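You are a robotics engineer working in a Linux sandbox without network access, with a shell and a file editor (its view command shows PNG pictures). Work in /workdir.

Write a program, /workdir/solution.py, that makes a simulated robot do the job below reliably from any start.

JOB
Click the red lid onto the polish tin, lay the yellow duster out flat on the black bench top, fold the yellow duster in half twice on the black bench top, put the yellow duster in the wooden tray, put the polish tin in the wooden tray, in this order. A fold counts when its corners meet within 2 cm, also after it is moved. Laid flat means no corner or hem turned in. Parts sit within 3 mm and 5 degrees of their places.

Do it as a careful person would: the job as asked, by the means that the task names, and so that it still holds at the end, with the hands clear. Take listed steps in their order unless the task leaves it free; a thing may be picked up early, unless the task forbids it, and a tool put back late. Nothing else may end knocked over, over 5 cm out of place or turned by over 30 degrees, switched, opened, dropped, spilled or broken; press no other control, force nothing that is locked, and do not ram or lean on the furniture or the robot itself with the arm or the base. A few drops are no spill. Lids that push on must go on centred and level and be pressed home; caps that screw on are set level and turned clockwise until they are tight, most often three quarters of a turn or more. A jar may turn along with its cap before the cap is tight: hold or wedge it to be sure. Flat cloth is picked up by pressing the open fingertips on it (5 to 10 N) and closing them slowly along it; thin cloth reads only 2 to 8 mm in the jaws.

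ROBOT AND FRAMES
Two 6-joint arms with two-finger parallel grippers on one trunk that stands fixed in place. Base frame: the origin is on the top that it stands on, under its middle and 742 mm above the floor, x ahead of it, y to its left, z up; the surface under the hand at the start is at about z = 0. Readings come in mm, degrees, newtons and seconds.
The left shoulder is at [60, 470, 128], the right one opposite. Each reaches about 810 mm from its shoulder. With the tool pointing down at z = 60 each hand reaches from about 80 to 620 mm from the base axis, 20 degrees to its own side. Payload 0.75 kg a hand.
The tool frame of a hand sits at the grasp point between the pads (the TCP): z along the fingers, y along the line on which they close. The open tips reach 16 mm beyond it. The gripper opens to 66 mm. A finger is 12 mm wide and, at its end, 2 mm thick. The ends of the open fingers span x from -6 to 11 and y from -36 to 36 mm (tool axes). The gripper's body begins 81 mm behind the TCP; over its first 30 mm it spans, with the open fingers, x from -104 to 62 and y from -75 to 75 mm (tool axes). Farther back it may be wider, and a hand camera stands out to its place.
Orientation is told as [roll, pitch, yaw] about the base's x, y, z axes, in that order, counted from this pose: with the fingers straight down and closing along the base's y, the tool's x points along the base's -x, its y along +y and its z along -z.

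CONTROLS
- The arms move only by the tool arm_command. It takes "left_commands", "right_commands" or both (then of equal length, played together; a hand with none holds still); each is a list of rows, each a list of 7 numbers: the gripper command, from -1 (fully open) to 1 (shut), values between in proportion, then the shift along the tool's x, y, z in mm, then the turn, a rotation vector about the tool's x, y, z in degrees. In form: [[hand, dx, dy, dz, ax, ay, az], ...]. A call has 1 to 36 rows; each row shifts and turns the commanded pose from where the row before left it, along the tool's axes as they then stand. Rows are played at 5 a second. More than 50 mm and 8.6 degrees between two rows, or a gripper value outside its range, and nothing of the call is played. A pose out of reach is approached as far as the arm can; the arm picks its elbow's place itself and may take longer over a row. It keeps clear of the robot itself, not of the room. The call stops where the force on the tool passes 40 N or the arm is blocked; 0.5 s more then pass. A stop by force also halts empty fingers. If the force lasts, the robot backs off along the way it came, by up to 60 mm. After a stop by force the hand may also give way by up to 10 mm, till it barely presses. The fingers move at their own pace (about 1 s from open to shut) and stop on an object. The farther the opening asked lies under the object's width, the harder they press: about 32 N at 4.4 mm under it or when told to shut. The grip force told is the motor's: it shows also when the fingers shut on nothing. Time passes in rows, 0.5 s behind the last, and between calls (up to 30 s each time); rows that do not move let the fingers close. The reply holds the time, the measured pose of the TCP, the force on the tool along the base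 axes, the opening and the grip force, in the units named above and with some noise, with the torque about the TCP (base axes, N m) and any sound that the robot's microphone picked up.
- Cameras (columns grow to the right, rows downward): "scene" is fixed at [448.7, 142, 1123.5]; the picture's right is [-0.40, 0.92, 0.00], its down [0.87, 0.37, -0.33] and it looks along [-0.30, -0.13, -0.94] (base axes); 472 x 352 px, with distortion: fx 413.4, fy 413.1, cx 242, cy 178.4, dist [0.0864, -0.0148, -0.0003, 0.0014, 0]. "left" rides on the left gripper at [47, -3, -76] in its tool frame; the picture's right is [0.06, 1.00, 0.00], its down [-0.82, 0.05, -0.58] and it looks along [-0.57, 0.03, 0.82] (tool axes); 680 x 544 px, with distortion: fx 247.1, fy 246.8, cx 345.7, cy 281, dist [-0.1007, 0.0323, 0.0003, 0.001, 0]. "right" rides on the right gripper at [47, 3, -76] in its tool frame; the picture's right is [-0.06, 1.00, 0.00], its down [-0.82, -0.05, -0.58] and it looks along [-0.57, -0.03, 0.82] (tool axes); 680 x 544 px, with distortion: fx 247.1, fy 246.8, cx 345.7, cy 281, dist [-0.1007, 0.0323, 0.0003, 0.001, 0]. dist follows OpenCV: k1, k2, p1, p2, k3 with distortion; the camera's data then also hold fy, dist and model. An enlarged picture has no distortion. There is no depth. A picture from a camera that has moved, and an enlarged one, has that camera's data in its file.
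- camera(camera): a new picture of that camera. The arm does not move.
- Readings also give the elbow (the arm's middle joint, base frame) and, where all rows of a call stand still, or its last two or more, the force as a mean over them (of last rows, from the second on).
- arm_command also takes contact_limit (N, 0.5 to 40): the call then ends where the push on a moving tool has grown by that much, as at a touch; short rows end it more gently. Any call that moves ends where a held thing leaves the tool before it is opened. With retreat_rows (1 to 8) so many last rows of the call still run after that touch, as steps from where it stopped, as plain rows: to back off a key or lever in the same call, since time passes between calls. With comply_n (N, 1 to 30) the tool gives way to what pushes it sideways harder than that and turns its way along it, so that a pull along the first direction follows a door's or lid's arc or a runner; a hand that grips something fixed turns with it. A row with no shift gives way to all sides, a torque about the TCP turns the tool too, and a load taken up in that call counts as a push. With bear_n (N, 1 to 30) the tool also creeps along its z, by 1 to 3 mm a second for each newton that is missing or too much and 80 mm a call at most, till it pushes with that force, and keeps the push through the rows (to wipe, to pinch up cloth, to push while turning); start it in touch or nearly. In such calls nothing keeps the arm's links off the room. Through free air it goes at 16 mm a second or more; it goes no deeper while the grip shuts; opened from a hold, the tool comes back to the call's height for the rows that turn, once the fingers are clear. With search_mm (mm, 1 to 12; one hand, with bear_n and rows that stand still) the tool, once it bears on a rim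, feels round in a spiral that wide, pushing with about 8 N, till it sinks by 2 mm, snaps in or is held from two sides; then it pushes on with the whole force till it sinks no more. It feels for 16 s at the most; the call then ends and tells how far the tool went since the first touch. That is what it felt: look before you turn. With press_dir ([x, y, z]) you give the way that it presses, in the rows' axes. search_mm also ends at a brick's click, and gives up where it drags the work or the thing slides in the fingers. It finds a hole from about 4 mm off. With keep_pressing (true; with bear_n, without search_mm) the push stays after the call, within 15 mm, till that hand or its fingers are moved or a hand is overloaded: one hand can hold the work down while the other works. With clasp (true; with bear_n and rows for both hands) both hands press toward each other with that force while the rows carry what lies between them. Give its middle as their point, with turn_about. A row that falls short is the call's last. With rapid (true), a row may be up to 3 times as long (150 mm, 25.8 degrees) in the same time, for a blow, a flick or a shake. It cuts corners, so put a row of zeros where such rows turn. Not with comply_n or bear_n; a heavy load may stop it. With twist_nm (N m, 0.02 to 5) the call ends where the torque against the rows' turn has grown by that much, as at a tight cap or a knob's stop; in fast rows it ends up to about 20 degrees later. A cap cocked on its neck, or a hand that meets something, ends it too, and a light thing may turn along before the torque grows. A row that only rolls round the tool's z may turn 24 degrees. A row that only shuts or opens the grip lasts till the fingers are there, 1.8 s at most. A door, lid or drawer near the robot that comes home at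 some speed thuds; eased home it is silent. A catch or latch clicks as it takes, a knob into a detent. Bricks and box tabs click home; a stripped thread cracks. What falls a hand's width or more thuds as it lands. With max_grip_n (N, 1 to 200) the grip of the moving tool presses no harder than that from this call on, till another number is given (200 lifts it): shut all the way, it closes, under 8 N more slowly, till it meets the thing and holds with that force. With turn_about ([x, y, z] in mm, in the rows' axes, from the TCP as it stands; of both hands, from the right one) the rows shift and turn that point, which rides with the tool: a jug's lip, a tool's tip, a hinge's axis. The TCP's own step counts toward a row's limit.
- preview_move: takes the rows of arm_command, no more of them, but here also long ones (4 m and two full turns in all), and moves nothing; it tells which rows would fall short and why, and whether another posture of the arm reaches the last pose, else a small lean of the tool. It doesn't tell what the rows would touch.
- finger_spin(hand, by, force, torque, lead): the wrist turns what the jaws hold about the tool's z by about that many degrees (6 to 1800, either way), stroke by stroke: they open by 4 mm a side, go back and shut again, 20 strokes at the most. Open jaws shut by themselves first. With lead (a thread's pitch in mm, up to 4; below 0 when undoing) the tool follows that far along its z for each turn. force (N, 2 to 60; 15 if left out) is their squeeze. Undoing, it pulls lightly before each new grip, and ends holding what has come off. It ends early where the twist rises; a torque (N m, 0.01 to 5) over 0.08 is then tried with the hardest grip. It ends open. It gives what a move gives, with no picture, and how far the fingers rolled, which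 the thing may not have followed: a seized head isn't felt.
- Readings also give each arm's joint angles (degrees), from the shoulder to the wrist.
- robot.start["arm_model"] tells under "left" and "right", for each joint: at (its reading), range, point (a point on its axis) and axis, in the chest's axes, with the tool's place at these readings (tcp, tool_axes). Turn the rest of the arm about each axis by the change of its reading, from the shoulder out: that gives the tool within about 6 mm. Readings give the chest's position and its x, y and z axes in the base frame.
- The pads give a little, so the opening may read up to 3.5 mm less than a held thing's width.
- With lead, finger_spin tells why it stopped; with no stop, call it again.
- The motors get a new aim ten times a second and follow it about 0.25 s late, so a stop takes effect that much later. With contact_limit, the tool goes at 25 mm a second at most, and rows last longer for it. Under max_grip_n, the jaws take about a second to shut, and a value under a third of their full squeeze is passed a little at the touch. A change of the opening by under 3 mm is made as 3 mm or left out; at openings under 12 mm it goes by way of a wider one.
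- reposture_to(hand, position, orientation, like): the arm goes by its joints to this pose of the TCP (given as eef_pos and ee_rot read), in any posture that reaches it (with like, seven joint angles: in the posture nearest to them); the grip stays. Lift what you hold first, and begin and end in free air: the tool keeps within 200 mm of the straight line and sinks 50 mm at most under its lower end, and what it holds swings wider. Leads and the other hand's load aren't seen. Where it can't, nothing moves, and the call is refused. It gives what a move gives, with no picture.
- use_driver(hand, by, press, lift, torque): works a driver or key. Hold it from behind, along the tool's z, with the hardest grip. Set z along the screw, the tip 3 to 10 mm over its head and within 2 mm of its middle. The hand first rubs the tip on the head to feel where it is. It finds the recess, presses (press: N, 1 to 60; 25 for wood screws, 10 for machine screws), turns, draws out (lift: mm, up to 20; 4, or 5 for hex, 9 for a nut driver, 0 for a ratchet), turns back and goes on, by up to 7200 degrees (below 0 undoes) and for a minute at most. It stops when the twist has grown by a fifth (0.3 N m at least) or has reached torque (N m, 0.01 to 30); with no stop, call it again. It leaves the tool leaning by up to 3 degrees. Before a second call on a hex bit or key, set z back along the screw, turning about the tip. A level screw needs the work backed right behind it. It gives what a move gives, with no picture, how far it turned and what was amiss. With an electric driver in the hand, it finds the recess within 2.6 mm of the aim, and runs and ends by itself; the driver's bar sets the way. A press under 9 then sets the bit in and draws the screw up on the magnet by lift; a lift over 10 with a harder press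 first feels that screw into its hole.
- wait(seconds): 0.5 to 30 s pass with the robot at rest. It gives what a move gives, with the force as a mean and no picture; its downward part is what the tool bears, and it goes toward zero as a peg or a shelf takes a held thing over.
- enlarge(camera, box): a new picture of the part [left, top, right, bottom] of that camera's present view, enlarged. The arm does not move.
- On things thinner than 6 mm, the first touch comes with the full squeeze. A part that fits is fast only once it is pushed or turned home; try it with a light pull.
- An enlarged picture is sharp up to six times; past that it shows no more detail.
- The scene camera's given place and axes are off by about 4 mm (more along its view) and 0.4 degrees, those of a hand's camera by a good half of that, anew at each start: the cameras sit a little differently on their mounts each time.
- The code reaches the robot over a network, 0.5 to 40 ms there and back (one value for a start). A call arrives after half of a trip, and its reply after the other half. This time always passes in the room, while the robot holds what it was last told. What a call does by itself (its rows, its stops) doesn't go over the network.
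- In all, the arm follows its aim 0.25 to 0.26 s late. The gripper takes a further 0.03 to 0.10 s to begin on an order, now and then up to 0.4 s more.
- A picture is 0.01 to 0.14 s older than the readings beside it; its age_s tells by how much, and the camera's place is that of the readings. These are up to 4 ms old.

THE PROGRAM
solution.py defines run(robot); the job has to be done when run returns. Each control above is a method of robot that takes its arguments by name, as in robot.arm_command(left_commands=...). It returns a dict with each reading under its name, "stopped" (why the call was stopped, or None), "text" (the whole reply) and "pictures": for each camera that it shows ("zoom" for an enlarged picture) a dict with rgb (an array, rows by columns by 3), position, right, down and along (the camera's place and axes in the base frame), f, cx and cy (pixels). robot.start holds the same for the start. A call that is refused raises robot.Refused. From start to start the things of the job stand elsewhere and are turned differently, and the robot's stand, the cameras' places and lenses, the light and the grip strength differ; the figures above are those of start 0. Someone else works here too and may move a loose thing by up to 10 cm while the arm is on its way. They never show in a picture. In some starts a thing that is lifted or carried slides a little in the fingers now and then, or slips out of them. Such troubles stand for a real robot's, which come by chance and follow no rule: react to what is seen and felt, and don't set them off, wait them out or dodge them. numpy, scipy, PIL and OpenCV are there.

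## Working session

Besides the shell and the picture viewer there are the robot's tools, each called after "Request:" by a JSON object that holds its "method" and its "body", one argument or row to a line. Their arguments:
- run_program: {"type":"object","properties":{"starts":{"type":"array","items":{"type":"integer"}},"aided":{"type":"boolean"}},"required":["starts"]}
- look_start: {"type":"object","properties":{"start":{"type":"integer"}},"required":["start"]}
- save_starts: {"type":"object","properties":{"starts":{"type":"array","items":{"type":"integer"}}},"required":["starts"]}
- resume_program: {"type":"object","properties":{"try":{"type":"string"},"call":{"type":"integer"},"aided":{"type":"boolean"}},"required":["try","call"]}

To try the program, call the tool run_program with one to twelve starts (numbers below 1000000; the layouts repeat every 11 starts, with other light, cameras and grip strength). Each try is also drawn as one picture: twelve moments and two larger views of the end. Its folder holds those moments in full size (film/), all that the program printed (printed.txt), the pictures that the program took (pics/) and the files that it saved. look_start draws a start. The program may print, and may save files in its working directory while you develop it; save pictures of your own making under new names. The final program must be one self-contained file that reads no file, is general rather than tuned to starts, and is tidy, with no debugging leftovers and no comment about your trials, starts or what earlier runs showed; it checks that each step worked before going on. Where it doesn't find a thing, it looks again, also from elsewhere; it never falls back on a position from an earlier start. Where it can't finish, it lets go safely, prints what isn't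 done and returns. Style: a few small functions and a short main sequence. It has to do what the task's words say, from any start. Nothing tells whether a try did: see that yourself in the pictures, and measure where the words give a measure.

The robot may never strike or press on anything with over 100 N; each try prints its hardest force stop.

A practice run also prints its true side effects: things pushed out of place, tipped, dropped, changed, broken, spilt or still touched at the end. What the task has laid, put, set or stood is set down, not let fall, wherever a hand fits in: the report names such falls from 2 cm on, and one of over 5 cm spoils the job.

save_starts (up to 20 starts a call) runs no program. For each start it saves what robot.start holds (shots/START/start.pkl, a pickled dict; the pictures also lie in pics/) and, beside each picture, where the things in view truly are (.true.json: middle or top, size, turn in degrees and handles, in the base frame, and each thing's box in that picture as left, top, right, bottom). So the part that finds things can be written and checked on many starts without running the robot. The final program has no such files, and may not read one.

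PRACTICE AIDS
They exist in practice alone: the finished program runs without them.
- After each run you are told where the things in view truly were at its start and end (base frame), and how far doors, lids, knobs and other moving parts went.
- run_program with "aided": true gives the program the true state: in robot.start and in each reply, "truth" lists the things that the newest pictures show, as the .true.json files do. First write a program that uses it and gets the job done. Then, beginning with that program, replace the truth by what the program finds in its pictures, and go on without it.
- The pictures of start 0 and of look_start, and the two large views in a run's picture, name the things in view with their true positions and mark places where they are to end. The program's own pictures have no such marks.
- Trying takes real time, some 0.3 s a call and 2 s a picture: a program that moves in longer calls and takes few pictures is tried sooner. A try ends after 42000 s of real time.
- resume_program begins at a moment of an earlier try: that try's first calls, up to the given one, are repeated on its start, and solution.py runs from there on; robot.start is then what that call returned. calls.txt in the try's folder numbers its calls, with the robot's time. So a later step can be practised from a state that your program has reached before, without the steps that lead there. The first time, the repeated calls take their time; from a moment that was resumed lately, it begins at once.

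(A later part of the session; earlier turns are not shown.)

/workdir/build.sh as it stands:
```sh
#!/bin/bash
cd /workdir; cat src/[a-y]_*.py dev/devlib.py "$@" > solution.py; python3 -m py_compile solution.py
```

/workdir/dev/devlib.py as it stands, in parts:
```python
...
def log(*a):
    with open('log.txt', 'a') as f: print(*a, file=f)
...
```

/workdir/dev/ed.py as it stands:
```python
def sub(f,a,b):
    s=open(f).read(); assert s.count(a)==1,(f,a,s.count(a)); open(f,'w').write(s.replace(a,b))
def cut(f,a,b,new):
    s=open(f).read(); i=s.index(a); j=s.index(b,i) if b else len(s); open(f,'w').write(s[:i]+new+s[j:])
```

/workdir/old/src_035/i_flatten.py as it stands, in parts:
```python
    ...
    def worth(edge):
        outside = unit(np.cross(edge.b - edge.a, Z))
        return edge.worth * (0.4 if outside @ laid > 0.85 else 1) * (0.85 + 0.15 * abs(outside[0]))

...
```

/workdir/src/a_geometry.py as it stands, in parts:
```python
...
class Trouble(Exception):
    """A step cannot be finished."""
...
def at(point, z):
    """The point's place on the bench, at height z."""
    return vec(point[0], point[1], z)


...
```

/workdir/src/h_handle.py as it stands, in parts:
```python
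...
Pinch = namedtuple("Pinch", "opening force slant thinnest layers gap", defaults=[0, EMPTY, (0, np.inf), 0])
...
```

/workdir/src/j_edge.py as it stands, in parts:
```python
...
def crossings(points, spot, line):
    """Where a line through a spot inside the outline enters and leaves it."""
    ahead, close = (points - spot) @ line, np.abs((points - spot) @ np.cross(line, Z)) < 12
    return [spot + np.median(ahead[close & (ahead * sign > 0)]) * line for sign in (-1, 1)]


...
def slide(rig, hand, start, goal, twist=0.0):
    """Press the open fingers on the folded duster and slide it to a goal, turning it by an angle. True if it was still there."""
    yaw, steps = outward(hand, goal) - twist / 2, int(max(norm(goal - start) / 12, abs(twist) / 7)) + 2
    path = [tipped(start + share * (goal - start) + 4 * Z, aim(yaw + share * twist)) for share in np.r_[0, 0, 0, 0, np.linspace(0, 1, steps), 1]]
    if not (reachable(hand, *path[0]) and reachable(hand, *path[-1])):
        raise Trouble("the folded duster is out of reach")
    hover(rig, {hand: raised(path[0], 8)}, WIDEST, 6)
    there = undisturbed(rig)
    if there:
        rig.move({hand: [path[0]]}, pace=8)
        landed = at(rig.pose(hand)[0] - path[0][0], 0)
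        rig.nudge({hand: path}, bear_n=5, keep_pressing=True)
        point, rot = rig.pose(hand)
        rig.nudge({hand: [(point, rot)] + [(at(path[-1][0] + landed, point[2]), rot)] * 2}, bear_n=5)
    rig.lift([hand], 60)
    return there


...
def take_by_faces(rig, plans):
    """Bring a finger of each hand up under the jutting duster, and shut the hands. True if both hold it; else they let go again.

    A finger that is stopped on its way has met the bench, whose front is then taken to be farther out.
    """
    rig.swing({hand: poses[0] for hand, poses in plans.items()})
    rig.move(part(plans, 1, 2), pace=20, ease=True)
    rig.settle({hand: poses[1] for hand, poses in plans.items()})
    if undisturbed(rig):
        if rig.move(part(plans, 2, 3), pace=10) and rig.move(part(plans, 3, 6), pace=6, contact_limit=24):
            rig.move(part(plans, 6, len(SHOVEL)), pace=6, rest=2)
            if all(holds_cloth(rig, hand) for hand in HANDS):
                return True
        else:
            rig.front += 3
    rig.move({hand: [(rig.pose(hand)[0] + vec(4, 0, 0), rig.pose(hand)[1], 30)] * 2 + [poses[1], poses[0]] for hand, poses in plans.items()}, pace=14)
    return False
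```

```bash
cd /workdir && cat > /tmp/p3.py <<'E'
import sys; sys.path.insert(0,'dev')
from ed import *
sub('src/j_edge.py','''        raise Trouble("the folded duster is out of reach")
''','''        return False
''')
sub('src/j_edge.py','True if it was still there.','True if that could be done.')
E
python3 /tmp/p3.py; echo "CAP = 900" > dev/e34.py; ./build.sh dev/full.py dev/e34.py && python3 dev/fake.py 16 054_start210 054_start105 054_start212| grep -v TRUNK | tail -4; python3 dev/fake.py 18 054_start117 | tail -3
```

```text
call 1194 t 2281.1 right LIMIT [ 355.2 -208.5   89. ] [  41.9   -4.3  131.3  177.5  -17.  -176.6] [  41.9    1.7  134.4  174.6   -7.9 -173.6]
call 1194 t 2281.1 right LIMIT [ 355.2 -208.5  130. ] [  41.9   -9.   127.2  178.3  -25.8 -177.4] [  41.9   -4.3  131.3  177.5  -17.  -176.6]
Stopped, as end of replay: the duster is not folded and in the tray; the tin is not in the tray
time 2320 calls 1213 left 0
t 842.5 right TRUNK [ 41.3  56.8 320.3] 41
Stopped, as end of replay: the duster is not folded and in the tray; the tin is not in the tray
time 874 calls 484 left 0
numpy/_core/fromnumeric.py:3860: RuntimeWarning: Mean of empty slice.
  return _methods._mean(a, axis=axis, dtype=dtype,
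numpy/_core/_methods.py:144: RuntimeWarning: invalid value encountered in scalar divide
  ret = ret.dtype.type(ret / rcount)
```

```bash
cd /workdir && python3 - <<'E'
import sys; sys.path.insert(0,'dev')
from ed import *
sub('src/j_edge.py','np.median(ahead[close & (ahead * sign > 0)])','np.median(np.append(ahead[close & (ahead * sign > 0)], 0))')
E
./build.sh dev/full.py dev/e34.py; python3 dev/fake.py 16 054_start210 054_start105 054_start212| grep -v TRUNK | cut -c1-170 | head -20; grep -n "t=22[5-9]" /tmp/dry_start16/log.txt | cut -c1-200
```

```text
call 421 t 798.2 right LIMIT [109.7 -51.3  58. ] [ 90.8   5.5 127.8 -55.5  19.6  70.7] [  90.3    6.9  134.1 -107.4   16.   123.3]
call 966 t 1848.5 left LIMIT [ 274.5 -188.2   22.7] [-82.   72.4  17.6  41.1  67.2 -66. ] [-81.8  68.2  26.   42.3  63.9 -68.9]
call 966 t 1848.5 left LIMIT [ 272.1 -189.5   22.6] [-82.3  75.5  11.3  40.4  69.7 -64. ] [-82.   72.4  17.6  41.1  67.2 -66. ]
call 966 t 1848.5 left LIMIT [ 270.2 -189.8   22.4] [-82.5  75.5  11.3  40.4  69.8 -64.2] [-82.3  75.5  11.3  40.4  69.7 -64. ]
call 966 t 1848.5 left LIMIT [ 270.2 -189.8   22.4] [-82.5  75.5  11.3  40.4  69.8 -64.2] [-82.5  75.5  11.3  40.4  69.8 -64.2]
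call 972 t 1856.1 left LIMIT [ 270.1 -189.3   30.4] [-82.5  74.8  11.3  40.2  70.4 -63.6] [-82.5  75.5  11.3  40.4  69.8 -64.2]
call 972 t 1856.1 left LIMIT [ 270.1 -188.7   38.3] [-82.5  74.   11.3  40.1  71.  -63.1] [-82.5  74.8  11.3  40.2  70.4 -63.6]
call 972 t 1856.1 left LIMIT [ 270.  -188.    46.2] [-82.5  73.3  11.3  39.9  71.6 -62.6] [-82.5  74.   11.3  40.1  71.  -63.1]
call 1057 t 2021.0 left LIMIT [ 123.5 -124.4   27. ] [-83.9  69.3  11.3   0.   99.4  58.6] [-83.9  66.6  18.2   0.   95.2  58.6]
call 1057 t 2021.0 left LIMIT [ 123.3 -123.1   34.7] [-83.9  68.5  11.3   0.  100.1  58.6] [-83.9  69.3  11.3   0.   99.4  58.6]
call 1057 t 2021.0 left LIMIT [ 123.2 -121.7   42.4] [-83.9  67.8  11.3   0.  100.9  58.6] [-83.9  68.5  11.3   0.  100.1  58.6]
call 1146 t 2194.9 right LIMIT [342.3 -88.7 107.9] [ 50.3  54.6  31.    9.3 125.9  16.5] [ 47.7  50.7  35.1   8.9 124.2  15.5]
call 1146 t 2194.9 right LIMIT [327.5 -74.6  94.6] [ 52.7  58.   27.3   9.7 127.5  17.5] [ 50.3  54.6  31.    9.3 125.9  16.5]
call 1147 t 2198.4 right LIMIT [326.4 -74.1  88.4] [ 52.8  57.6  29.4   9.6 125.9  17.3] [ 52.7  58.   27.3   9.7 127.5  17.5]
call 1186 t 2271.9 right LIMIT [ 355.6 -209.    23. ] [ 40.    6.  135.7  51.2   3.6 -49.9] [ 41.9   6.  135.7 -17.6   2.4  18.6]
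call 1187 t 2272.8 right LIMIT [ 354.7 -208.    23. ] [  43.8    6.   135.7  119.3   -4.9 -118.6] [ 40.    6.  135.7  51.2   3.6 -49.9]
call 1188 t 2273.7 right LIMIT [ 355.2 -208.5   23. ] [  41.9    6.   135.7  162.4   -2.4 -161.4] [  43.8    6.   135.7  119.3   -4.9 -118.6]
call 1193 t 2280.2 right LIMIT [ 355.2 -208.5   40. ] [  41.9    3.   134.9  173.1   -6.1 -172.1] [  41.9    4.4  135.3  170.3   -4.4 -169.3]
call 1193 t 2280.2 right LIMIT [ 355.2 -208.5   48. ] [  41.9    1.7  134.4  174.6   -7.9 -173.6] [  41.9    3.   134.9  173.1   -6.1 -172.1]
call 1194 t 2281.3 right LIMIT [ 355.2 -208.5   89. ] [  41.9   -4.3  131.3  177.5  -17.  -176.6] [  41.9    1.7  134.4  174.6   -7.9 -173.6]
35:   pinch t=226 (47, 10, 0, 0.7, (0, inf), 0) True left at [226.3 -29. ] closing -0 lean 0 w=3.0 right at [ 224.6 -326.7] closing 180 lean 0 w=3.0
399:survey t=2265 2
401:   pinch t=2281 (48, 11, 0, 1.65, (0, inf), 0) False left at [377.8 -31.3] closing 41 lean 42 w=47.9985 right at [ 362.3 -202.3] closing 131 lean 36 w=47.9985
402:survey t=2287 1
```

Request:
{"method": "run_program", "body": {
  "starts": [220,221,222,223,224,225,226,227,228,229,230,240],
  "aided": true
}}

```text
start 220: the program ran to its end; ended at 914 s after 656 calls; force stops 0; side effects: none; picture: runs/060_start220/film.png
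truly, at the start (base frame, mm): polish tin middle [277.0, -281.0, 18.0], turned 155.0 degrees; polish tin lid middle [351.0, -390.0, 7.0], turned 147.0 degrees; yellow duster middle [-152.0, -170.0, 23.0], its own corners [[-109.0, -198.0, 1.0], [-106.0, -56.0, 2.0], [-104.0, -203.0, 45.0], [-201.0, -278.0, 1.0]], 23% lying open; black bench top top [90.0, -100.0, 0.0], turned 90.0 degrees; wooden tray top [218.0, 224.0, 6.0], turned 96.0 degrees; wooden tray middle [218.0, 224.0, 14.0], turned 96.0 degrees
truly, at the end (base frame, mm): polish tin middle [280.0, -538.0, 18.0], turned 113.0 degrees; polish tin lid middle [280.0, -538.0, 33.0], turned 130.0 degrees; yellow duster middle [311.0, -182.0, -5.0], its own corners [[167.0, -16.0, 5.0], [432.0, -43.0, -53.0], [419.0, -338.0, -54.0], [159.0, -329.0, 1.0]], 83% lying open; black bench top top [90.0, -100.0, 0.0], turned 90.0 degrees; wooden tray top [219.0, 224.0, 6.0], turned 96.0 degrees; wooden tray middle [219.0, 224.0, 14.0], turned 96.0 degrees
Stopped, as time is up: the duster is not folded and in the tray; the tin is not in the tray

start 221: the program ran to its end; ended at 612 s after 486 calls; force stops 0; side effects: none; picture: runs/060_start221/film.png
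truly, at the start (base frame, mm): polish tin middle [333.0, -314.0, 18.0], turned 115.0 degrees; polish tin lid middle [255.0, -461.0, 7.0], turned 87.0 degrees; yellow duster middle [-141.0, -60.0, 23.0], its own corners [[-80.0, -84.0, 1.0], [-99.0, 50.0, 2.0], [-107.0, -101.0, 10.0], [-190.0, -172.0, 1.0]], 22% lying open; black bench top top [90.0, 0.0, 0.0], turned 90.0 degrees; wooden tray top [145.0, 232.0, 6.0], turned 97.0 degrees; wooden tray middle [145.0, 232.0, 14.0], turned 97.0 degrees
truly, at the end (base frame, mm): polish tin middle [50.0, 180.0, 24.0], turned 170.0 degrees; polish tin lid middle [50.0, 180.0, 39.0], turned 165.0 degrees; yellow duster middle [173.0, 241.0, 10.0], its own corners [[106.0, 151.0, 10.0], [111.0, 158.0, 9.0], [123.0, 160.0, 16.0], [104.0, 165.0, 15.0]], 27% lying open; black bench top top [90.0, 0.0, 0.0], turned 90.0 degrees; wooden tray top [146.0, 232.0, 6.0], turned 97.0 degrees; wooden tray middle [146.0, 232.0, 14.0], turned 97.0 degrees

start 222: the program ran to its end; ended at 509 s after 396 calls; force stops 0; side effects: none; picture: runs/060_start222/film.png
truly, at the start (base frame, mm): polish tin middle [290.0, -128.0, 18.0], turned 77.0 degrees; polish tin lid middle [280.0, -232.0, 7.0], turned 141.0 degrees; yellow duster middle [-142.0, -60.0, 20.0], its own corners [[-95.0, -93.0, 1.0], [-82.0, 40.0, 2.0], [-134.0, -115.0, 33.0], [-145.0, -173.0, 1.0]], 24% lying open; black bench top top [90.0, 0.0, 0.0], turned 90.0 degrees; wooden tray top [203.0, 213.0, 6.0], turned 86.0 degrees; wooden tray middle [203.0, 213.0, 14.0], turned 86.0 degrees
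truly, at the end (base frame, mm): polish tin middle [327.0, 252.0, 24.0], turned 107.0 degrees; polish tin lid middle [327.0, 252.0, 39.0], turned 180.0 degrees; yellow duster middle [198.0, 214.0, 10.0], its own corners [[122.0, 146.0, 14.0], [115.0, 149.0, 11.0], [117.0, 141.0, 12.0], [122.0, 143.0, 9.0]], 27% lying open; black bench top top [90.0, 0.0, 0.0], turned 90.0 degrees; wooden tray top [214.0, 212.0, 6.0], turned 85.0 degrees; wooden tray middle [214.0, 212.0, 14.0], turned 85.0 degrees

start 223: the program ran to its end; ended at 908 s after 672 calls; force stops 0; side effects: none; picture: runs/060_start223/film.png
truly, at the start (base frame, mm): polish tin middle [287.0, -219.0, 18.0], turned -111.0 degrees; polish tin lid middle [325.0, -465.0, 7.0], turned -121.0 degrees; yellow duster middle [-170.0, -111.0, 25.0], its own corners [[-115.0, -114.0, 1.0], [-190.0, -9.0, 2.0], [-115.0, -147.0, 24.0], [-171.0, -222.0, 1.0]], 18% lying open; black bench top top [90.0, -100.0, 0.0], turned 90.0 degrees; wooden tray top [78.0, 219.0, 6.0], turned 95.0 degrees
truly, at the end (base frame, mm): polish tin middle [281.0, -534.0, 18.0], turned -160.0 degrees; polish tin lid middle [281.0, -534.0, 33.0], turned -124.0 degrees; yellow duster middle [306.0, -177.0, -2.0], its own corners [[148.0, -22.0, 2.0], [163.0, -334.0, 2.0], [409.0, -318.0, -59.0], [399.0, -65.0, 4.0]], 84% lying open; black bench top top [90.0, -100.0, 0.0], turned 90.0 degrees; wooden tray top [78.0, 219.0, 6.0], turned 95.0 degrees; wooden tray middle [78.0, 219.0, 14.0], turned 95.0 degrees
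Stopped, as time is up: the duster is not folded and in the tray; the tin is not in the tray

start 224: the program ran to its end; ended at 700 s after 520 calls; force stops 0; side effects: none; picture: runs/060_start224/film.png
truly, at the start (base frame, mm): polish tin middle [315.0, -193.0, 18.0], turned 44.0 degrees; polish tin lid middle [216.0, -525.0, 7.0], turned -7.0 degrees; yellow duster middle [-140.0, -101.0, 24.0], its own corners [[-86.0, -123.0, 1.0], [-107.0, 2.0, 2.0], [-109.0, -140.0, 25.0], [-179.0, -208.0, 1.0]], 19% lying open; black bench top top [90.0, -100.0, 0.0], turned 90.0 degrees; wooden tray top [213.0, 179.0, 6.0], turned 85.0 degrees; wooden tray middle [213.0, 179.0, 14.0], turned 85.0 degrees
truly, at the end (base frame, mm): polish tin middle [329.0, 212.0, 24.0], turned 87.0 degrees; polish tin lid middle [329.0, 212.0, 39.0], turned 103.0 degrees; yellow duster middle [181.0, 183.0, 10.0], its own corners [[98.0, 112.0, 9.0], [100.0, 121.0, 14.0], [105.0, 117.0, 15.0], [104.0, 116.0, 7.0]], 26% lying open; black bench top top [90.0, -100.0, 0.0], turned 90.0 degrees; wooden tray top [214.0, 179.0, 6.0], turned 84.0 degrees; wooden tray middle [214.0, 179.0, 14.0], turned 84.0 degrees

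start 225: the program ran to its end; ended at 534 s after 398 calls; force stops 0; side effects: none; picture: runs/060_start225/film.png
truly, at the start (base frame, mm): polish tin middle [343.0, -540.0, 18.0], turned 112.0 degrees; polish tin lid middle [269.0, -383.0, 7.0], turned -113.0 degrees; yellow duster middle [-134.0, -170.0, 24.0], its own corners [[-75.0, -199.0, 1.0], [-100.0, -77.0, 2.0], [-114.0, -216.0, 42.0], [-145.0, -284.0, 1.0]], 21% lying open; black bench top top [90.0, -100.0, 0.0], turned 90.0 degrees; wooden tray top [188.0, 238.0, 6.0], turned 107.0 degrees; wooden tray middle [188.0, 238.0, 14.0], turned 107.0 degrees
truly, at the end (base frame, mm): polish tin middle [276.0, 319.0, 24.0], turned -168.0 degrees; polish tin lid middle [276.0, 319.0, 39.0], turned -74.0 degrees; yellow duster middle [156.0, 217.0, 9.0], its own corners [[100.0, 122.0, 8.0], [110.0, 128.0, 7.0], [118.0, 126.0, 12.0], [102.0, 129.0, 18.0]], 27% lying open; black bench top top [90.0, -100.0, 0.0], turned 90.0 degrees; wooden tray top [189.0, 238.0, 6.0], turned 107.0 degrees; wooden tray middle [189.0, 238.0, 14.0], turned 107.0 degrees

start 226: the program ran to its end; ended at 454 s after 352 calls; force stops 0; side effects: none; picture: runs/060_start226/film.png
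truly, at the start (base frame, mm): polish tin middle [251.0, -212.0, 18.0], turned 167.0 degrees; polish tin lid middle [300.0, -333.0, 7.0], turned -88.0 degrees; yellow duster middle [-196.0, -110.0, 25.0], its own corners [[-164.0, -148.0, 1.0], [-145.0, -19.0, 2.0], [-147.0, -115.0, 59.0], [-212.0, -218.0, 7.0]], 18% lying open; black bench top top [90.0, -100.0, 0.0], turned 90.0 degrees; wooden tray top [73.0, 220.0, 6.0], turned 91.0 degrees
truly, at the end (base frame, mm): polish tin lid middle [-20.0, 257.0, 39.0], turned -37.0 degrees; yellow duster middle [111.0, 207.0, 10.0], its own corners [[25.0, 139.0, 9.0], [27.0, 145.0, 10.0], [33.0, 142.0, 17.0], [36.0, 139.0, 7.0]], 26% lying open; black bench top top [90.0, -100.0, 0.0], turned 90.0 degrees; wooden tray top [87.0, 216.0, 6.0], turned 92.0 degrees; wooden tray middle [87.0, 216.0, 14.0], turned 92.0 degrees

start 227: the program ran to its end; ended at 907 s after 634 calls; force stops 0; side effects: none; picture: runs/060_start227/film.png
truly, at the start (base frame, mm): polish tin middle [100.0, 133.0, 18.0], turned 92.0 degrees; polish tin lid middle [64.0, 254.0, 7.0], turned 35.0 degrees; yellow duster middle [487.0, 30.0, 22.0], its own corners [[431.0, 61.0, 1.0], [433.0, -67.0, 2.0], [540.0, 110.0, 29.0], [514.0, 144.0, 1.0]], 23% lying open; black bench top top [260.0, -50.0, 0.0], turned -90.0 degrees; wooden tray top [235.0, -248.0, 6.0], turned -97.0 degrees; wooden tray middle [235.0, -248.0, 14.0], turned -97.0 degrees
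truly, at the end (base frame, mm): polish tin middle [281.0, 540.0, 18.0], turned 174.0 degrees; polish tin lid middle [281.0, 540.0, 33.0], turned 123.0 degrees; yellow duster middle [226.0, 133.0, 2.0], its own corners [[384.0, -21.0, 4.0], [359.0, 268.0, 1.0], [70.0, 292.0, 1.0], [74.0, -23.0, 1.0]], 99% lying open; black bench top top [260.0, -50.0, 0.0], turned -90.0 degrees; wooden tray top [235.0, -248.0, 6.0], turned -97.0 degrees; wooden tray middle [235.0, -248.0, 14.0], turned -97.0 degrees
Stopped, as time is up: the duster is not folded and in the tray; the tin is not in the tray

start 228: the program ran to its end; ended at 907 s after 664 calls; force stops 0; side effects: none; picture: runs/060_start228/film.png
truly, at the start (base frame, mm): polish tin middle [338.0, -382.0, 18.0], turned -163.0 degrees; polish tin lid middle [314.0, -189.0, 7.0], turned -130.0 degrees; yellow duster middle [-141.0, -80.0, 25.0], its own corners [[-93.0, -109.0, 1.0], [-103.0, 23.0, 2.0], [-108.0, -115.0, 35.0], [-178.0, -186.0, 1.0]], 20% lying open; black bench top top [90.0, 0.0, 0.0], turned 90.0 degrees; wooden tray top [132.0, 213.0, 6.0], turned 95.0 degrees
truly, at the end (base frame, mm): polish tin middle [283.0, -540.0, 18.0], turned 180.0 degrees; polish tin lid middle [283.0, -540.0, 33.0], turned -179.0 degrees; yellow duster middle [241.0, -252.0, 10.0], its own corners [[141.0, -102.0, 1.0], [290.0, -198.0, 1.0], [376.0, -399.0, 25.0], [203.0, -220.0, 19.0]], 40% lying open; black bench top top [90.0, 0.0, 0.0], turned 90.0 degrees; wooden tray top [145.0, 215.0, 6.0], turned 94.0 degrees; wooden tray middle [145.0, 215.0, 14.0], turned 94.0 degrees
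Stopped, as time is up: the duster is not folded and in the tray; the tin is not in the tray

start 229: the program ran to its end; ended at 566 s after 438 calls; force stops 0; side effects: none; picture: runs/060_start229/film.png
truly, at the start (base frame, mm): polish tin middle [309.0, -303.0, 18.0], turned 141.0 degrees; polish tin lid middle [295.0, -422.0, 7.0], turned -18.0 degrees; yellow duster middle [-132.0, -77.0, 25.0], its own corners [[-83.0, -110.0, 1.0], [-99.0, 26.0, 2.0], [-110.0, -138.0, 14.0], [-179.0, -189.0, 1.0]], 20% lying open; black bench top top [90.0, 0.0, 0.0], turned 90.0 degrees; wooden tray top [206.0, 222.0, 6.0], turned 104.0 degrees; wooden tray middle [206.0, 222.0, 14.0], turned 104.0 degrees
truly, at the end (base frame, mm): polish tin middle [300.0, 295.0, 24.0], turned -167.0 degrees; polish tin lid middle [300.0, 295.0, 39.0], turned 55.0 degrees; yellow duster middle [194.0, 218.0, 10.0], its own corners [[144.0, 122.0, 11.0], [150.0, 129.0, 7.0], [148.0, 126.0, 16.0], [142.0, 128.0, 12.0]], 26% lying open; black bench top top [90.0, 0.0, 0.0], turned 90.0 degrees; wooden tray top [206.0, 222.0, 6.0], turned 104.0 degrees; wooden tray middle [206.0, 222.0, 14.0], turned 104.0 degrees

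start 230: the program ran to its end; ended at 948 s after 781 calls; force stops 0; side effects: none; picture: runs/060_start230/film.png
truly, at the start (base frame, mm): polish tin middle [343.0, -267.0, 18.0], turned 96.0 degrees; polish tin lid middle [268.0, -511.0, 7.0], turned 130.0 degrees; yellow duster middle [-189.0, -143.0, 22.0], its own corners [[-142.0, -154.0, 1.0], [-171.0, -23.0, 1.0], [-146.0, -175.0, 12.0], [-155.0, -261.0, 1.0]], 23% lying open; black bench top top [90.0, -100.0, 0.0], turned 90.0 degrees; wooden tray top [189.0, 247.0, 6.0], turned 99.0 degrees; wooden tray middle [189.0, 247.0, 14.0], turned 99.0 degrees
truly, at the end (base frame, mm): polish tin middle [277.0, -541.0, 18.0], turned 60.0 degrees; polish tin lid middle [277.0, -541.0, 33.0], turned 147.0 degrees; yellow duster middle [278.0, -90.0, 12.0], its own corners [[150.0, -106.0, 1.0], [195.0, -173.0, 4.0], [243.0, -178.0, 5.0], [205.0, -18.0, 17.0]], 29% lying open; black bench top top [90.0, -100.0, 0.0], turned 90.0 degrees; wooden tray top [189.0, 247.0, 6.0], turned 99.0 degrees; wooden tray middle [189.0, 247.0, 14.0], turned 99.0 degrees
Stopped, as time is up: the duster is not folded and in the tray; the tin is not in the tray

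start 240: the program ran to its end; ended at 911 s after 679 calls; force stops 2, the hardest at 50 N; side effects: none; picture: runs/060_start240/film.png
truly, at the start (base frame, mm): polish tin middle [309.0, -303.0, 18.0], turned 141.0 degrees; polish tin lid middle [295.0, -422.0, 7.0], turned -18.0 degrees; yellow duster middle [-132.0, -76.0, 25.0], its own corners [[-83.0, -110.0, 1.0], [-99.0, 26.0, 2.0], [-110.0, -138.0, 14.0], [-179.0, -189.0, 1.0]], 20% lying open; black bench top top [90.0, 0.0, 0.0], turned 90.0 degrees; wooden tray top [206.0, 222.0, 6.0], turned 104.0 degrees; wooden tray middle [206.0, 222.0, 14.0], turned 104.0 degrees
truly, at the end (base frame, mm): polish tin middle [278.0, -540.0, 18.0], turned 106.0 degrees; polish tin lid middle [278.0, -540.0, 33.0], turned -34.0 degrees; yellow duster middle [304.0, -191.0, -3.0], its own corners [[411.0, -42.0, -46.0], [177.0, -57.0, 11.0], [151.0, -350.0, 2.0], [419.0, -333.0, -46.0]], 86% lying open; black bench top top [90.0, 0.0, 0.0], turned 90.0 degrees; wooden tray top [206.0, 222.0, 6.0], turned 104.0 degrees; wooden tray middle [206.0, 222.0, 14.0], turned 104.0 degrees
Stopped, as time is up: the duster is not folded and in the tray; the tin is not in the tray
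```

```bash
cd /workdir; cat > dev/brief.sh <<'E'
#!/bin/bash
for d in "$@"; do echo "== $d"; grep -h "LIE\|flaws\|> sheet\|> tug\|> draw\|> fetch\|> fold\|> unfold\|> turn\|> carry\|^< take\|> slide\|STOP\|DISTURB\|> rub\|> bring" runs/$d/log.txt | sed -e 's/   duster LIE/L/' -e 's/sides=.*frame/frame/' -e 's/\[\[.*\]\] //' -e 's/ worth.*//' -e 's/ Pinch.*//' -e 's/ pull at.*//' -e 's/cover=//' -e 's/   flaws //' -e 's/True/T/g' -e 's/False/F/g' -e 's/, /,/g' -e 's/\(> [a-z_]*\) t=[0-9]*/\1/' | cut -c1-120 | awk '{printf "%s%s", ($1=="L"?"\n":" | "), $0}' | cut -c1-250; echo; done
E
chmod +x dev/brief.sh; for s in 221 222 224 225 226 229; do dev/brief.sh 060_start$s; done | sed -e 's/frame=\[\([0-9]*\)[0-9.]* *\([0-9]*\)[0-9. ]*\]/\1x\2/' | cut -c1-190
```

```text
== 060_start221

L 1 t=103 0.197 223x137 open 0.22 top 59.0 pairs 135 all 240 xy 240
L 2 t=103 0.191 221x135 open 0.22 top 59.0 pairs 135 all 240 xy 240 | > fetch . 15
L 3 t=130 0.398 310x188 open 0.42 top 47.0 pairs 187 all 313 xy 313 | > sheet -x twist 15 length 311
L 4 t=160 0.420 242x275 open 0.45 top 48.0 pairs 215 all 275 xy 275 | > sheet +x twist -36 length 175
L 5 t=206 0.583 251x282 open 0.59 top 47.0 pairs 173 all 248 xy 248 | > sheet -x twist -76 length 262
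L 6 t=246 0.901 315x301 open 0.91 top 27.0 pairs 272 all 386 xy 386 | [(410,-4,10,T),(96,13,27,F),(78,-299,28,T),(391,-318,13,T)] | > tug left
L 7 t=262 0.929 315x313 open 0.93 top 18.0 pairs 286 all 397 xy 397 | [(359,-300,13,T),(358,13,9,T),(44,12,17,F),(45,-301,20,T)] | > tug right
L 8 t=274 0.924 316x306 open 0.93 top 19.0 pairs 278 all 398 xy 398 | [(350,-7,10,T),(36,3,21,F),(26,-310,15,T),(340,-320,13,T)] | > tug right
L 9 t=287 0.917 316x305 open 0.92 top 19.0 pairs 277 all 398 xy 398 | [(342,-25,11,T),(29,-5,21,F),(9,-319,14,T),(322,-338,14,T)] | > sheet *x twist 6 length 311
L 10 t=308 0.915 313x309 open 0.91 top 17.0 pairs 281 all 391 xy 391 | [(347,-15,15,T),(33,-1,23,F),(19,-315,17,T),(333,-329,23,T)] | > tug left
L 11 t=324 0.935 316x314 open 0.95 top 18.0 pairs 286 all 396 xy 396 | [(357,-318,11,T),(346,-4,8,T),(32,-16,21,F),(44,-329,18,T)] | > tug right
L 12 t=336 0.930 315x313 open 0.94 top 18.0 pairs 285 all 397 xy 397 | [(345,-330,12,T),(340,-16,11,T),(26,-21,19,F),(31,-335,16,T)] | > tug right
L 13 t=348 0.925 315x312 open 0.93 top 18.0 pairs 286 all 397 xy 397 | [(335,-340,12,T),(333,-26,12,T),(19,-28,19,F),(21,-342,15,T)] | > sheet *x twist 3 length 311
L 14 t=380 0.825 266x315 open 0.86 top 7.0 pairs 264 all 412 xy 410 | > tug left
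L 15 t=398 1.002 318x318 open 1.0 top 10.0 pairs 302 all 441 xy 441 | [(378,-321,8,T),(373,-7,6,T),(59,-12,21,F),(64,-326,-2,T)] | > sheet *x twist -91 length 311
L 16 t=431 0.805 319x272 open 0.84 top 9.0 pairs 275 all 422 xy 420 | > tug left
L 17 t=449 1.010 318x319 open 1.0 top 10.0 pairs 312 all 444 xy 444 | [(387,8,9,T),(74,17,-2,T),(64,-295,3,T),(378,-305,5,T)] | > fold_once . 0
L 18 t=484 0.503 319x158 open 0.51 top 18.0 pairs 14 all 315 xy 315 | > turn_over . 0 | > slide right [313. -99.   0.] [ 352.8 -104.2    0. ] -3.877519861137191
L 19 t=498 0.482 158x315 open 0.52 top 18.0 pairs 15 all 314 xy 313 | < take_by_faces T
L 20 t=524 0.261 164x160 open 0.27 top 23.0 pairs 17 all 20 xy 18 | > slide right [ 193.  -103.5    0. ] [352.8  30.    0. ] 2.567555626691677
L 21 t=542 0.253 165x156 open 0.25 top 24.0 pairs 18 all 20 xy 19 | > carry_by_faces . | < take_by_faces T
L 22 t=570 0.266 164x167 open 0.27 top 27.0 pairs 15 all 20 xy 20
L 23 t=570 0.265 164x167 open 0.27 top 27.0 pairs 15 all 20 xy 20
L 24 t=591 0.265 164x167 open 0.27 top 27.0 pairs 15 all 20 xy 20
L 25 t=611 0.265 164x167 open 0.27 top 27.0 pairs 15 all 20 xy 20

== 060_start222

L 1 t=110 0.160 193x129 open 0.24 top 54.0 pairs 134 all 222 xy 222
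L 2 t=110 0.155 190x127 open 0.24 top 54.0 pairs 134 all 222 xy 222 | > fetch . 15
L 3 t=137 0.475 354x198 open 0.49 top 34.0 pairs 237 all 345 xy 345 | > sheet +x twist -14 length 240
L 4 t=167 0.644 310x303 open 0.66 top 33.0 pairs 258 all 379 xy 379 | > sheet -x twist 81 length 263
L 5 t=201 0.922 310x315 open 0.92 top 19.0 pairs 285 all 402 xy 402 | [(396,-287,10,T),(380,26,4,T),(66,10,35,T),(83,-303,32,T)] | > tug right
L 6 t=217 0.919 317x308 open 0.93 top 16.0 pairs 290 all 413 xy 413 | [(359,39,10,T),(45,42,21,T),(41,-271,23,T),(355,-274,12,T)] | > tug left
L 7 t=232 0.899 316x294 open 0.91 top 16.0 pairs 294 all 417 xy 417 | [(350,34,13,T),(36,54,14,T),(17,-259,17,T),(330,-279,16,T)] | > sheet *x twist 5 length 311
L 8 t=263 0.819 314x265 open 0.86 top 14.0 pairs 265 all 402 xy 399 | > tug left
L 9 t=279 1.005 317x318 open 1.0 top 7.0 pairs 305 all 442 xy 442 | [(380,-318,8,T),(364,-5,6,T),(51,-20,10,F),(66,-333,2,T)] | > sheet *x twist -93 length 311
L 10 t=323 0.791 254x314 open 0.82 top 8.0 pairs 250 all 396 xy 391 | > tug left
L 11 t=340 1.010 317x318 open 1.0 top 8.0 pairs 315 all 446 xy 446 | [(386,-25,6,T),(73,-15,0,T),(63,-329,4,T),(377,-339,4,T)] | > fold_once . 0
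L 12 t=377 0.504 319x159 open 0.51 top 10.0 pairs 4 all 317 xy 317 | > turn_over . 0 | > slide right [311.2 -98.9   0. ] [ 355.8 -101.3    0. ] -1.7681200389490053
L 13 t=391 0.487 159x312 open 0.53 top 10.0 pairs 5 all 314 xy 313 | < take_by_faces T
L 14 t=417 0.254 159x163 open 0.27 top 15.0 pairs 7 all 12 xy 12 | > slide right [185.1 -95.5   0. ] [355.8  -5.    0. ] -5.065572669585031
L 15 t=434 0.252 158x163 open 0.27 top 15.0 pairs 7 all 12 xy 12 | > carry_by_faces . | < take_by_faces T
L 16 t=464 0.259 162x163 open 0.27 top 20.0 pairs 8 all 9 xy 9
L 17 t=464 0.259 162x163 open 0.27 top 20.0 pairs 8 all 9 xy 9
L 18 t=485 0.259 162x163 open 0.27 top 20.0 pairs 8 all 9 xy 9
L 19 t=508 0.259 162x163 open 0.27 top 20.0 pairs 8 all 9 xy 9

== 060_start224

L 1 t=110 0.179 222x125 open 0.19 top 69.0 pairs 127 all 222 xy 222
L 2 t=110 0.174 219x123 open 0.19 top 69.0 pairs 127 all 222 xy 222 | > fetch . 15
L 3 t=142 0.214 242x139 open 0.24 top 59.0 pairs 129 all 149 xy 148 | > draw_out . [240. -10.   0.]
L 4 t=173 0.233 158x201 open 0.25 top 41.0 pairs 102 all 129 xy 129 | > draw_out . [ 360. -410.    0.]
L 5 t=200 0.401 192x324 open 0.41 top 30.0 pairs 246 all 336 xy 336 | > sheet -x twist -46 length 258
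L 6 t=239 0.446 238x264 open 0.46 top 46.0 pairs 234 all 353 xy 352 | > sheet +x twist -22 length 222
L 7 t=273 0.668 247x296 open 0.67 top 38.0 pairs 164 all 327 xy 327 | > sheet -x twist 97 length 248
L 8 t=310 0.929 312x315 open 0.93 top 25.0 pairs 307 all 433 xy 433 | [(406,31,14,T),(92,38,41,F),(85,-275,4,T),(399,-282,10,T)] | > sheet *x twist -2 length 311
L 9 t=343 0.798 314x266 open 0.84 top 13.0 pairs 270 all 395 xy 389 | > tug left
L 10 t=361 0.984 315x317 open 0.98 top 11.0 pairs 306 all 443 xy 443 | [(389,-24,6,T),(75,-13,39,F),(64,-326,0,T),(377,-338,8,T)] | > sheet *x twist 2 length 311
L 11 t=393 0.788 314x268 open 0.83 top 12.0 pairs 267 all 399 xy 393 | > tug left
L 12 t=411 0.985 316x318 open 0.98 top 11.0 pairs 303 all 441 xy 441 | [(388,-13,7,T),(74,-1,39,F),(63,-315,0,T),(376,-327,10,T)] | > sheet *x twist -88 length 311
L 13 t=445 0.800 316x269 open 0.84 top 15.0 pairs 265 all 410 xy 407 | > tug left
L 14 t=462 0.968 316x318 open 0.95 top 18.0 pairs 308 all 443 xy 443 | [(384,-1,53,F),(70,6,-1,T),(63,-307,7,T),(377,-314,7,T)] | > sheet -x twist -0 length 311
L 15 t=501 0.963 315x315 open 0.96 top 18.0 pairs 301 all 421 xy 421 | [(408,-33,8,T),(94,-16,25,F),(78,-329,20,T),(391,-346,7,T)] | > tug left
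L 16 t=518 0.987 315x317 open 0.99 top 11.0 pairs 308 all 442 xy 442 | [(377,-18,8,T),(63,-16,2,T),(61,-330,15,T),(375,-332,6,T)] | > tug right
L 17 t=530 0.989 315x317 open 0.99 top 10.0 pairs 308 all 442 xy 442 | [(377,-18,8,T),(63,-16,2,T),(61,-330,13,T),(375,-332,6,T)] | > fold_once . 0
L 18 t=567 0.501 319x159 open 0.51 top 13.0 pairs 5 all 313 xy 313 | > turn_over . 0 | > slide right [312.2 -95.2   0. ] [353.8 -99.3   0. ] -3.0755452169501774
L 19 t=580 0.492 316x159 open 0.51 top 13.0 pairs 7 all 311 xy 311 | < take_by_faces T
L 20 t=608 0.253 159x161 open 0.27 top 17.0 pairs 8 all 14 xy 14 | > slide right [171.7 -87.    0. ] [353.8 -50.    0. ] -12.484502706073433
L 21 t=625 0.253 159x161 open 0.27 top 17.0 pairs 7 all 14 xy 14 | > carry_by_faces . | < take_by_faces T
L 22 t=654 0.257 162x160 open 0.26 top 21.0 pairs 7 all 10 xy 9
L 23 t=654 0.257 162x160 open 0.26 top 21.0 pairs 7 all 10 xy 9
L 24 t=675 0.256 162x160 open 0.26 top 21.0 pairs 7 all 10 xy 9
L 25 t=699 0.257 162x160 open 0.26 top 21.0 pairs 7 all 10 xy 9

== 060_start225

L 1 t=88 0.215 215x143 open 0.21 top 68.0 pairs 125 all 212 xy 212
L 2 t=88 0.209 211x141 open 0.21 top 68.0 pairs 125 all 212 xy 212 | > fetch . 15
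L 3 t=114 0.283 299x132 open 0.29 top 55.0 pairs 82 all 217 xy 217 | > draw_out . [240. -10.   0.]
L 4 t=146 0.335 183x275 open 0.36 top 34.0 pairs 150 all 264 xy 264 | > sheet +x twist 2 length 259
L 5 t=178 0.504 267x266 open 0.52 top 35.0 pairs 225 all 251 xy 251 | > sheet -x twist 51 length 231
L 6 t=222 0.747 311x282 open 0.75 top 20.0 pairs 264 all 375 xy 375 | > sheet +x twist -5 length 250
L 7 t=253 0.773 273x320 open 0.77 top 36.0 pairs 266 all 344 xy 344 | > sheet -x twist -2 length 226
L 8 t=293 0.776 263x315 open 0.78 top 43.0 pairs 241 all 373 xy 373 | > tug left
L 9 t=310 0.799 266x317 open 0.8 top 37.0 pairs 256 all 403 xy 403 | > sheet *x twist -87 length 306
L 10 t=343 0.680 234x317 open 0.69 top 10.0 pairs 233 all 377 xy 363 | > tug left
L 11 t=362 1.005 319x320 open 0.99 top 12.0 pairs 314 all 442 xy 442 | [(385,-24,7,T),(71,-17,-2,T),(64,-331,4,T),(378,-338,7,T)] | > fold_once . 0
L 12 t=398 0.509 321x159 open 0.51 top 15.0 pairs 12 all 317 xy 317 | > turn_over . 0 | > slide right [ 310.1 -100.9    0. ] [ 356.6 -103.5    0. ] -1.8606752159032176
L 13 t=412 0.498 316x159 open 0.5 top 15.0 pairs 12 all 311 xy 311 | < take_by_faces T
L 14 t=439 0.255 161x161 open 0.27 top 22.0 pairs 12 all 20 xy 19 | > slide right [ 180.5 -103.     0. ] [356.6  30.    0. ] -1.8613646142078524
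L 15 t=457 0.254 160x160 open 0.27 top 23.0 pairs 12 all 19 xy 18 | > carry_by_faces . | < take_by_faces T
L 16 t=487 0.266 168x162 open 0.27 top 28.0 pairs 12 all 19 xy 18
L 17 t=487 0.267 168x162 open 0.27 top 28.0 pairs 12 all 19 xy 18
L 18 t=510 0.267 168x162 open 0.27 top 28.0 pairs 12 all 19 xy 18
L 19 t=532 0.267 168x162 open 0.27 top 28.0 pairs 12 all 19 xy 18

== 060_start226

L 1 t=102 0.162 201x119 open 0.18 top 77.0 pairs 112 all 210 xy 210
L 2 t=102 0.158 198x117 open 0.18 top 77.0 pairs 112 all 210 xy 210 | > fetch . 15
L 3 t=133 0.220 282x115 open 0.25 top 60.0 pairs 79 all 207 xy 207 | > draw_out . [240. -10.   0.]
L 4 t=163 0.404 178x356 open 0.41 top 43.0 pairs 216 all 363 xy 363 | > sheet -x twist 22 length 225
L 5 t=203 0.741 274x307 open 0.74 top 42.0 pairs 216 all 320 xy 319 | > sheet -x twist 94 length 305
L 6 t=235 0.917 306x317 open 0.91 top 29.0 pairs 291 all 414 xy 414 | [(396,-334,13,T),(382,-20,10,T),(68,-35,30,F),(83,-348,25,T)] | > sheet *x twist -4 length 311
L 7 t=266 0.769 251x316 open 0.81 top 13.0 pairs 260 all 396 xy 390 | > tug left
L 8 t=284 1.005 319x320 open 1.0 top 10.0 pairs 308 all 442 xy 442 | [(388,-30,5,T),(74,-27,-4,T),(70,-341,8,T),(384,-344,6,T)] | > fold_once . 0
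L 9 t=317 0.508 320x160 open 0.51 top 13.0 pairs 10 all 314 xy 314 | > turn_over . 0 | > slide right [313.4 -97.2   0. ] [353.8 -99.1   0. ] -1.3647930589720383
L 10 t=330 0.494 160x313 open 0.5 top 11.0 pairs 15 all 312 xy 312 | < take_by_faces T
L 11 t=357 0.259 159x166 open 0.27 top 16.0 pairs 9 all 16 xy 16 | > slide right [181.  -88.1   0. ] [353.8  30.    0. ] -6.8136163311543845
L 12 t=375 0.258 164x160 open 0.28 top 16.0 pairs 9 all 15 xy 15 | > carry_by_faces . | < take_by_faces T
L 13 t=406 0.258 160x163 open 0.26 top 25.0 pairs 11 all 12 xy 11
L 14 t=406 0.258 160x163 open 0.26 top 25.0 pairs 11 all 12 xy 11
L 15 t=429 0.258 160x163 open 0.26 top 25.0 pairs 11 all 12 xy 11
L 16 t=453 0.257 160x162 open 0.26 top 25.0 pairs 11 all 12 xy 11

== 060_start229

L 1 t=101 0.167 213x120 open 0.2 top 60.0 pairs 137 all 229 xy 229
L 2 t=101 0.162 210x118 open 0.2 top 60.0 pairs 137 all 229 xy 229 | > fetch . 15
L 3 t=131 0.275 350x120 open 0.31 top 36.0 pairs 117 all 357 xy 357 | > draw_out . [240. -10.   0.]
L 4 t=159 0.351 154x396 open 0.38 top 46.0 pairs 287 all 412 xy 412 | > sheet +x twist -20 length 257
L 5 t=192 0.878 308x310 open 0.88 top 25.0 pairs 307 all 430 xy 430 | > sheet *x twist -84 length 311
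L 6 t=224 0.766 310x257 open 0.8 top 13.0 pairs 267 all 398 xy 391 | > tug left
L 7 t=242 0.988 317x319 open 0.98 top 12.0 pairs 301 all 445 xy 445 | [(384,-23,4,T),(70,-18,35,F),(65,-332,-1,T),(378,-337,11,T)] | > sheet *x twist 1 length 311
L 8 t=274 0.807 312x266 open 0.85 top 11.0 pairs 274 all 403 xy 398 | > tug left
L 9 t=291 0.990 317x320 open 0.99 top 12.0 pairs 299 all 445 xy 445 | [(384,-18,5,T),(70,-12,36,F),(65,-326,0,T),(379,-332,12,T)] | > sheet *x twist 1 length 311
L 10 t=323 0.814 313x268 open 0.85 top 11.0 pairs 278 all 400 xy 395 | > tug left
L 11 t=340 0.990 316x319 open 0.99 top 12.0 pairs 296 all 444 xy 444 | [(382,-17,6,T),(68,-14,35,F),(65,-328,0,T),(379,-331,13,T)] | > sheet *x twist -89 length 311
L 12 t=380 0.778 317x255 open 0.82 top 10.0 pairs 254 all 409 xy 404 | > tug left
L 13 t=398 1.001 318x319 open 1.0 top 10.0 pairs 314 all 446 xy 446 | [(382,-12,9,T),(68,-5,-1,T),(61,-319,8,T),(375,-326,4,T)] | > fold_once . 0
L 14 t=434 0.503 319x159 open 0.51 top 12.0 pairs 8 all 316 xy 315 | > turn_over . 0 | > slide right [311.5 -98.7   0. ] [ 354.8 -102.4    0. ] -2.7218403006040277
L 15 t=448 0.491 158x316 open 0.51 top 10.0 pairs 11 all 314 xy 314 | < take_by_faces T
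L 16 t=474 0.251 158x162 open 0.27 top 17.0 pairs 12 all 14 xy 14 | > slide right [179.9 -95.3   0. ] [354.8  25.    0. ] -5.474241821037494
L 17 t=492 0.251 157x162 open 0.27 top 17.0 pairs 11 all 14 xy 14 | > carry_by_faces . | < take_by_faces T
L 18 t=520 0.255 163x160 open 0.26 top 20.0 pairs 10 all 10 xy 9
L 19 t=520 0.255 163x160 open 0.26 top 20.0 pairs 10 all 10 xy 9
L 20 t=541 0.255 163x160 open 0.26 top 20.0 pairs 10 all 10 xy 9
L 21 t=565 0.256 163x160 open 0.26 top 20.0 pairs 10 all 10 xy 9
```

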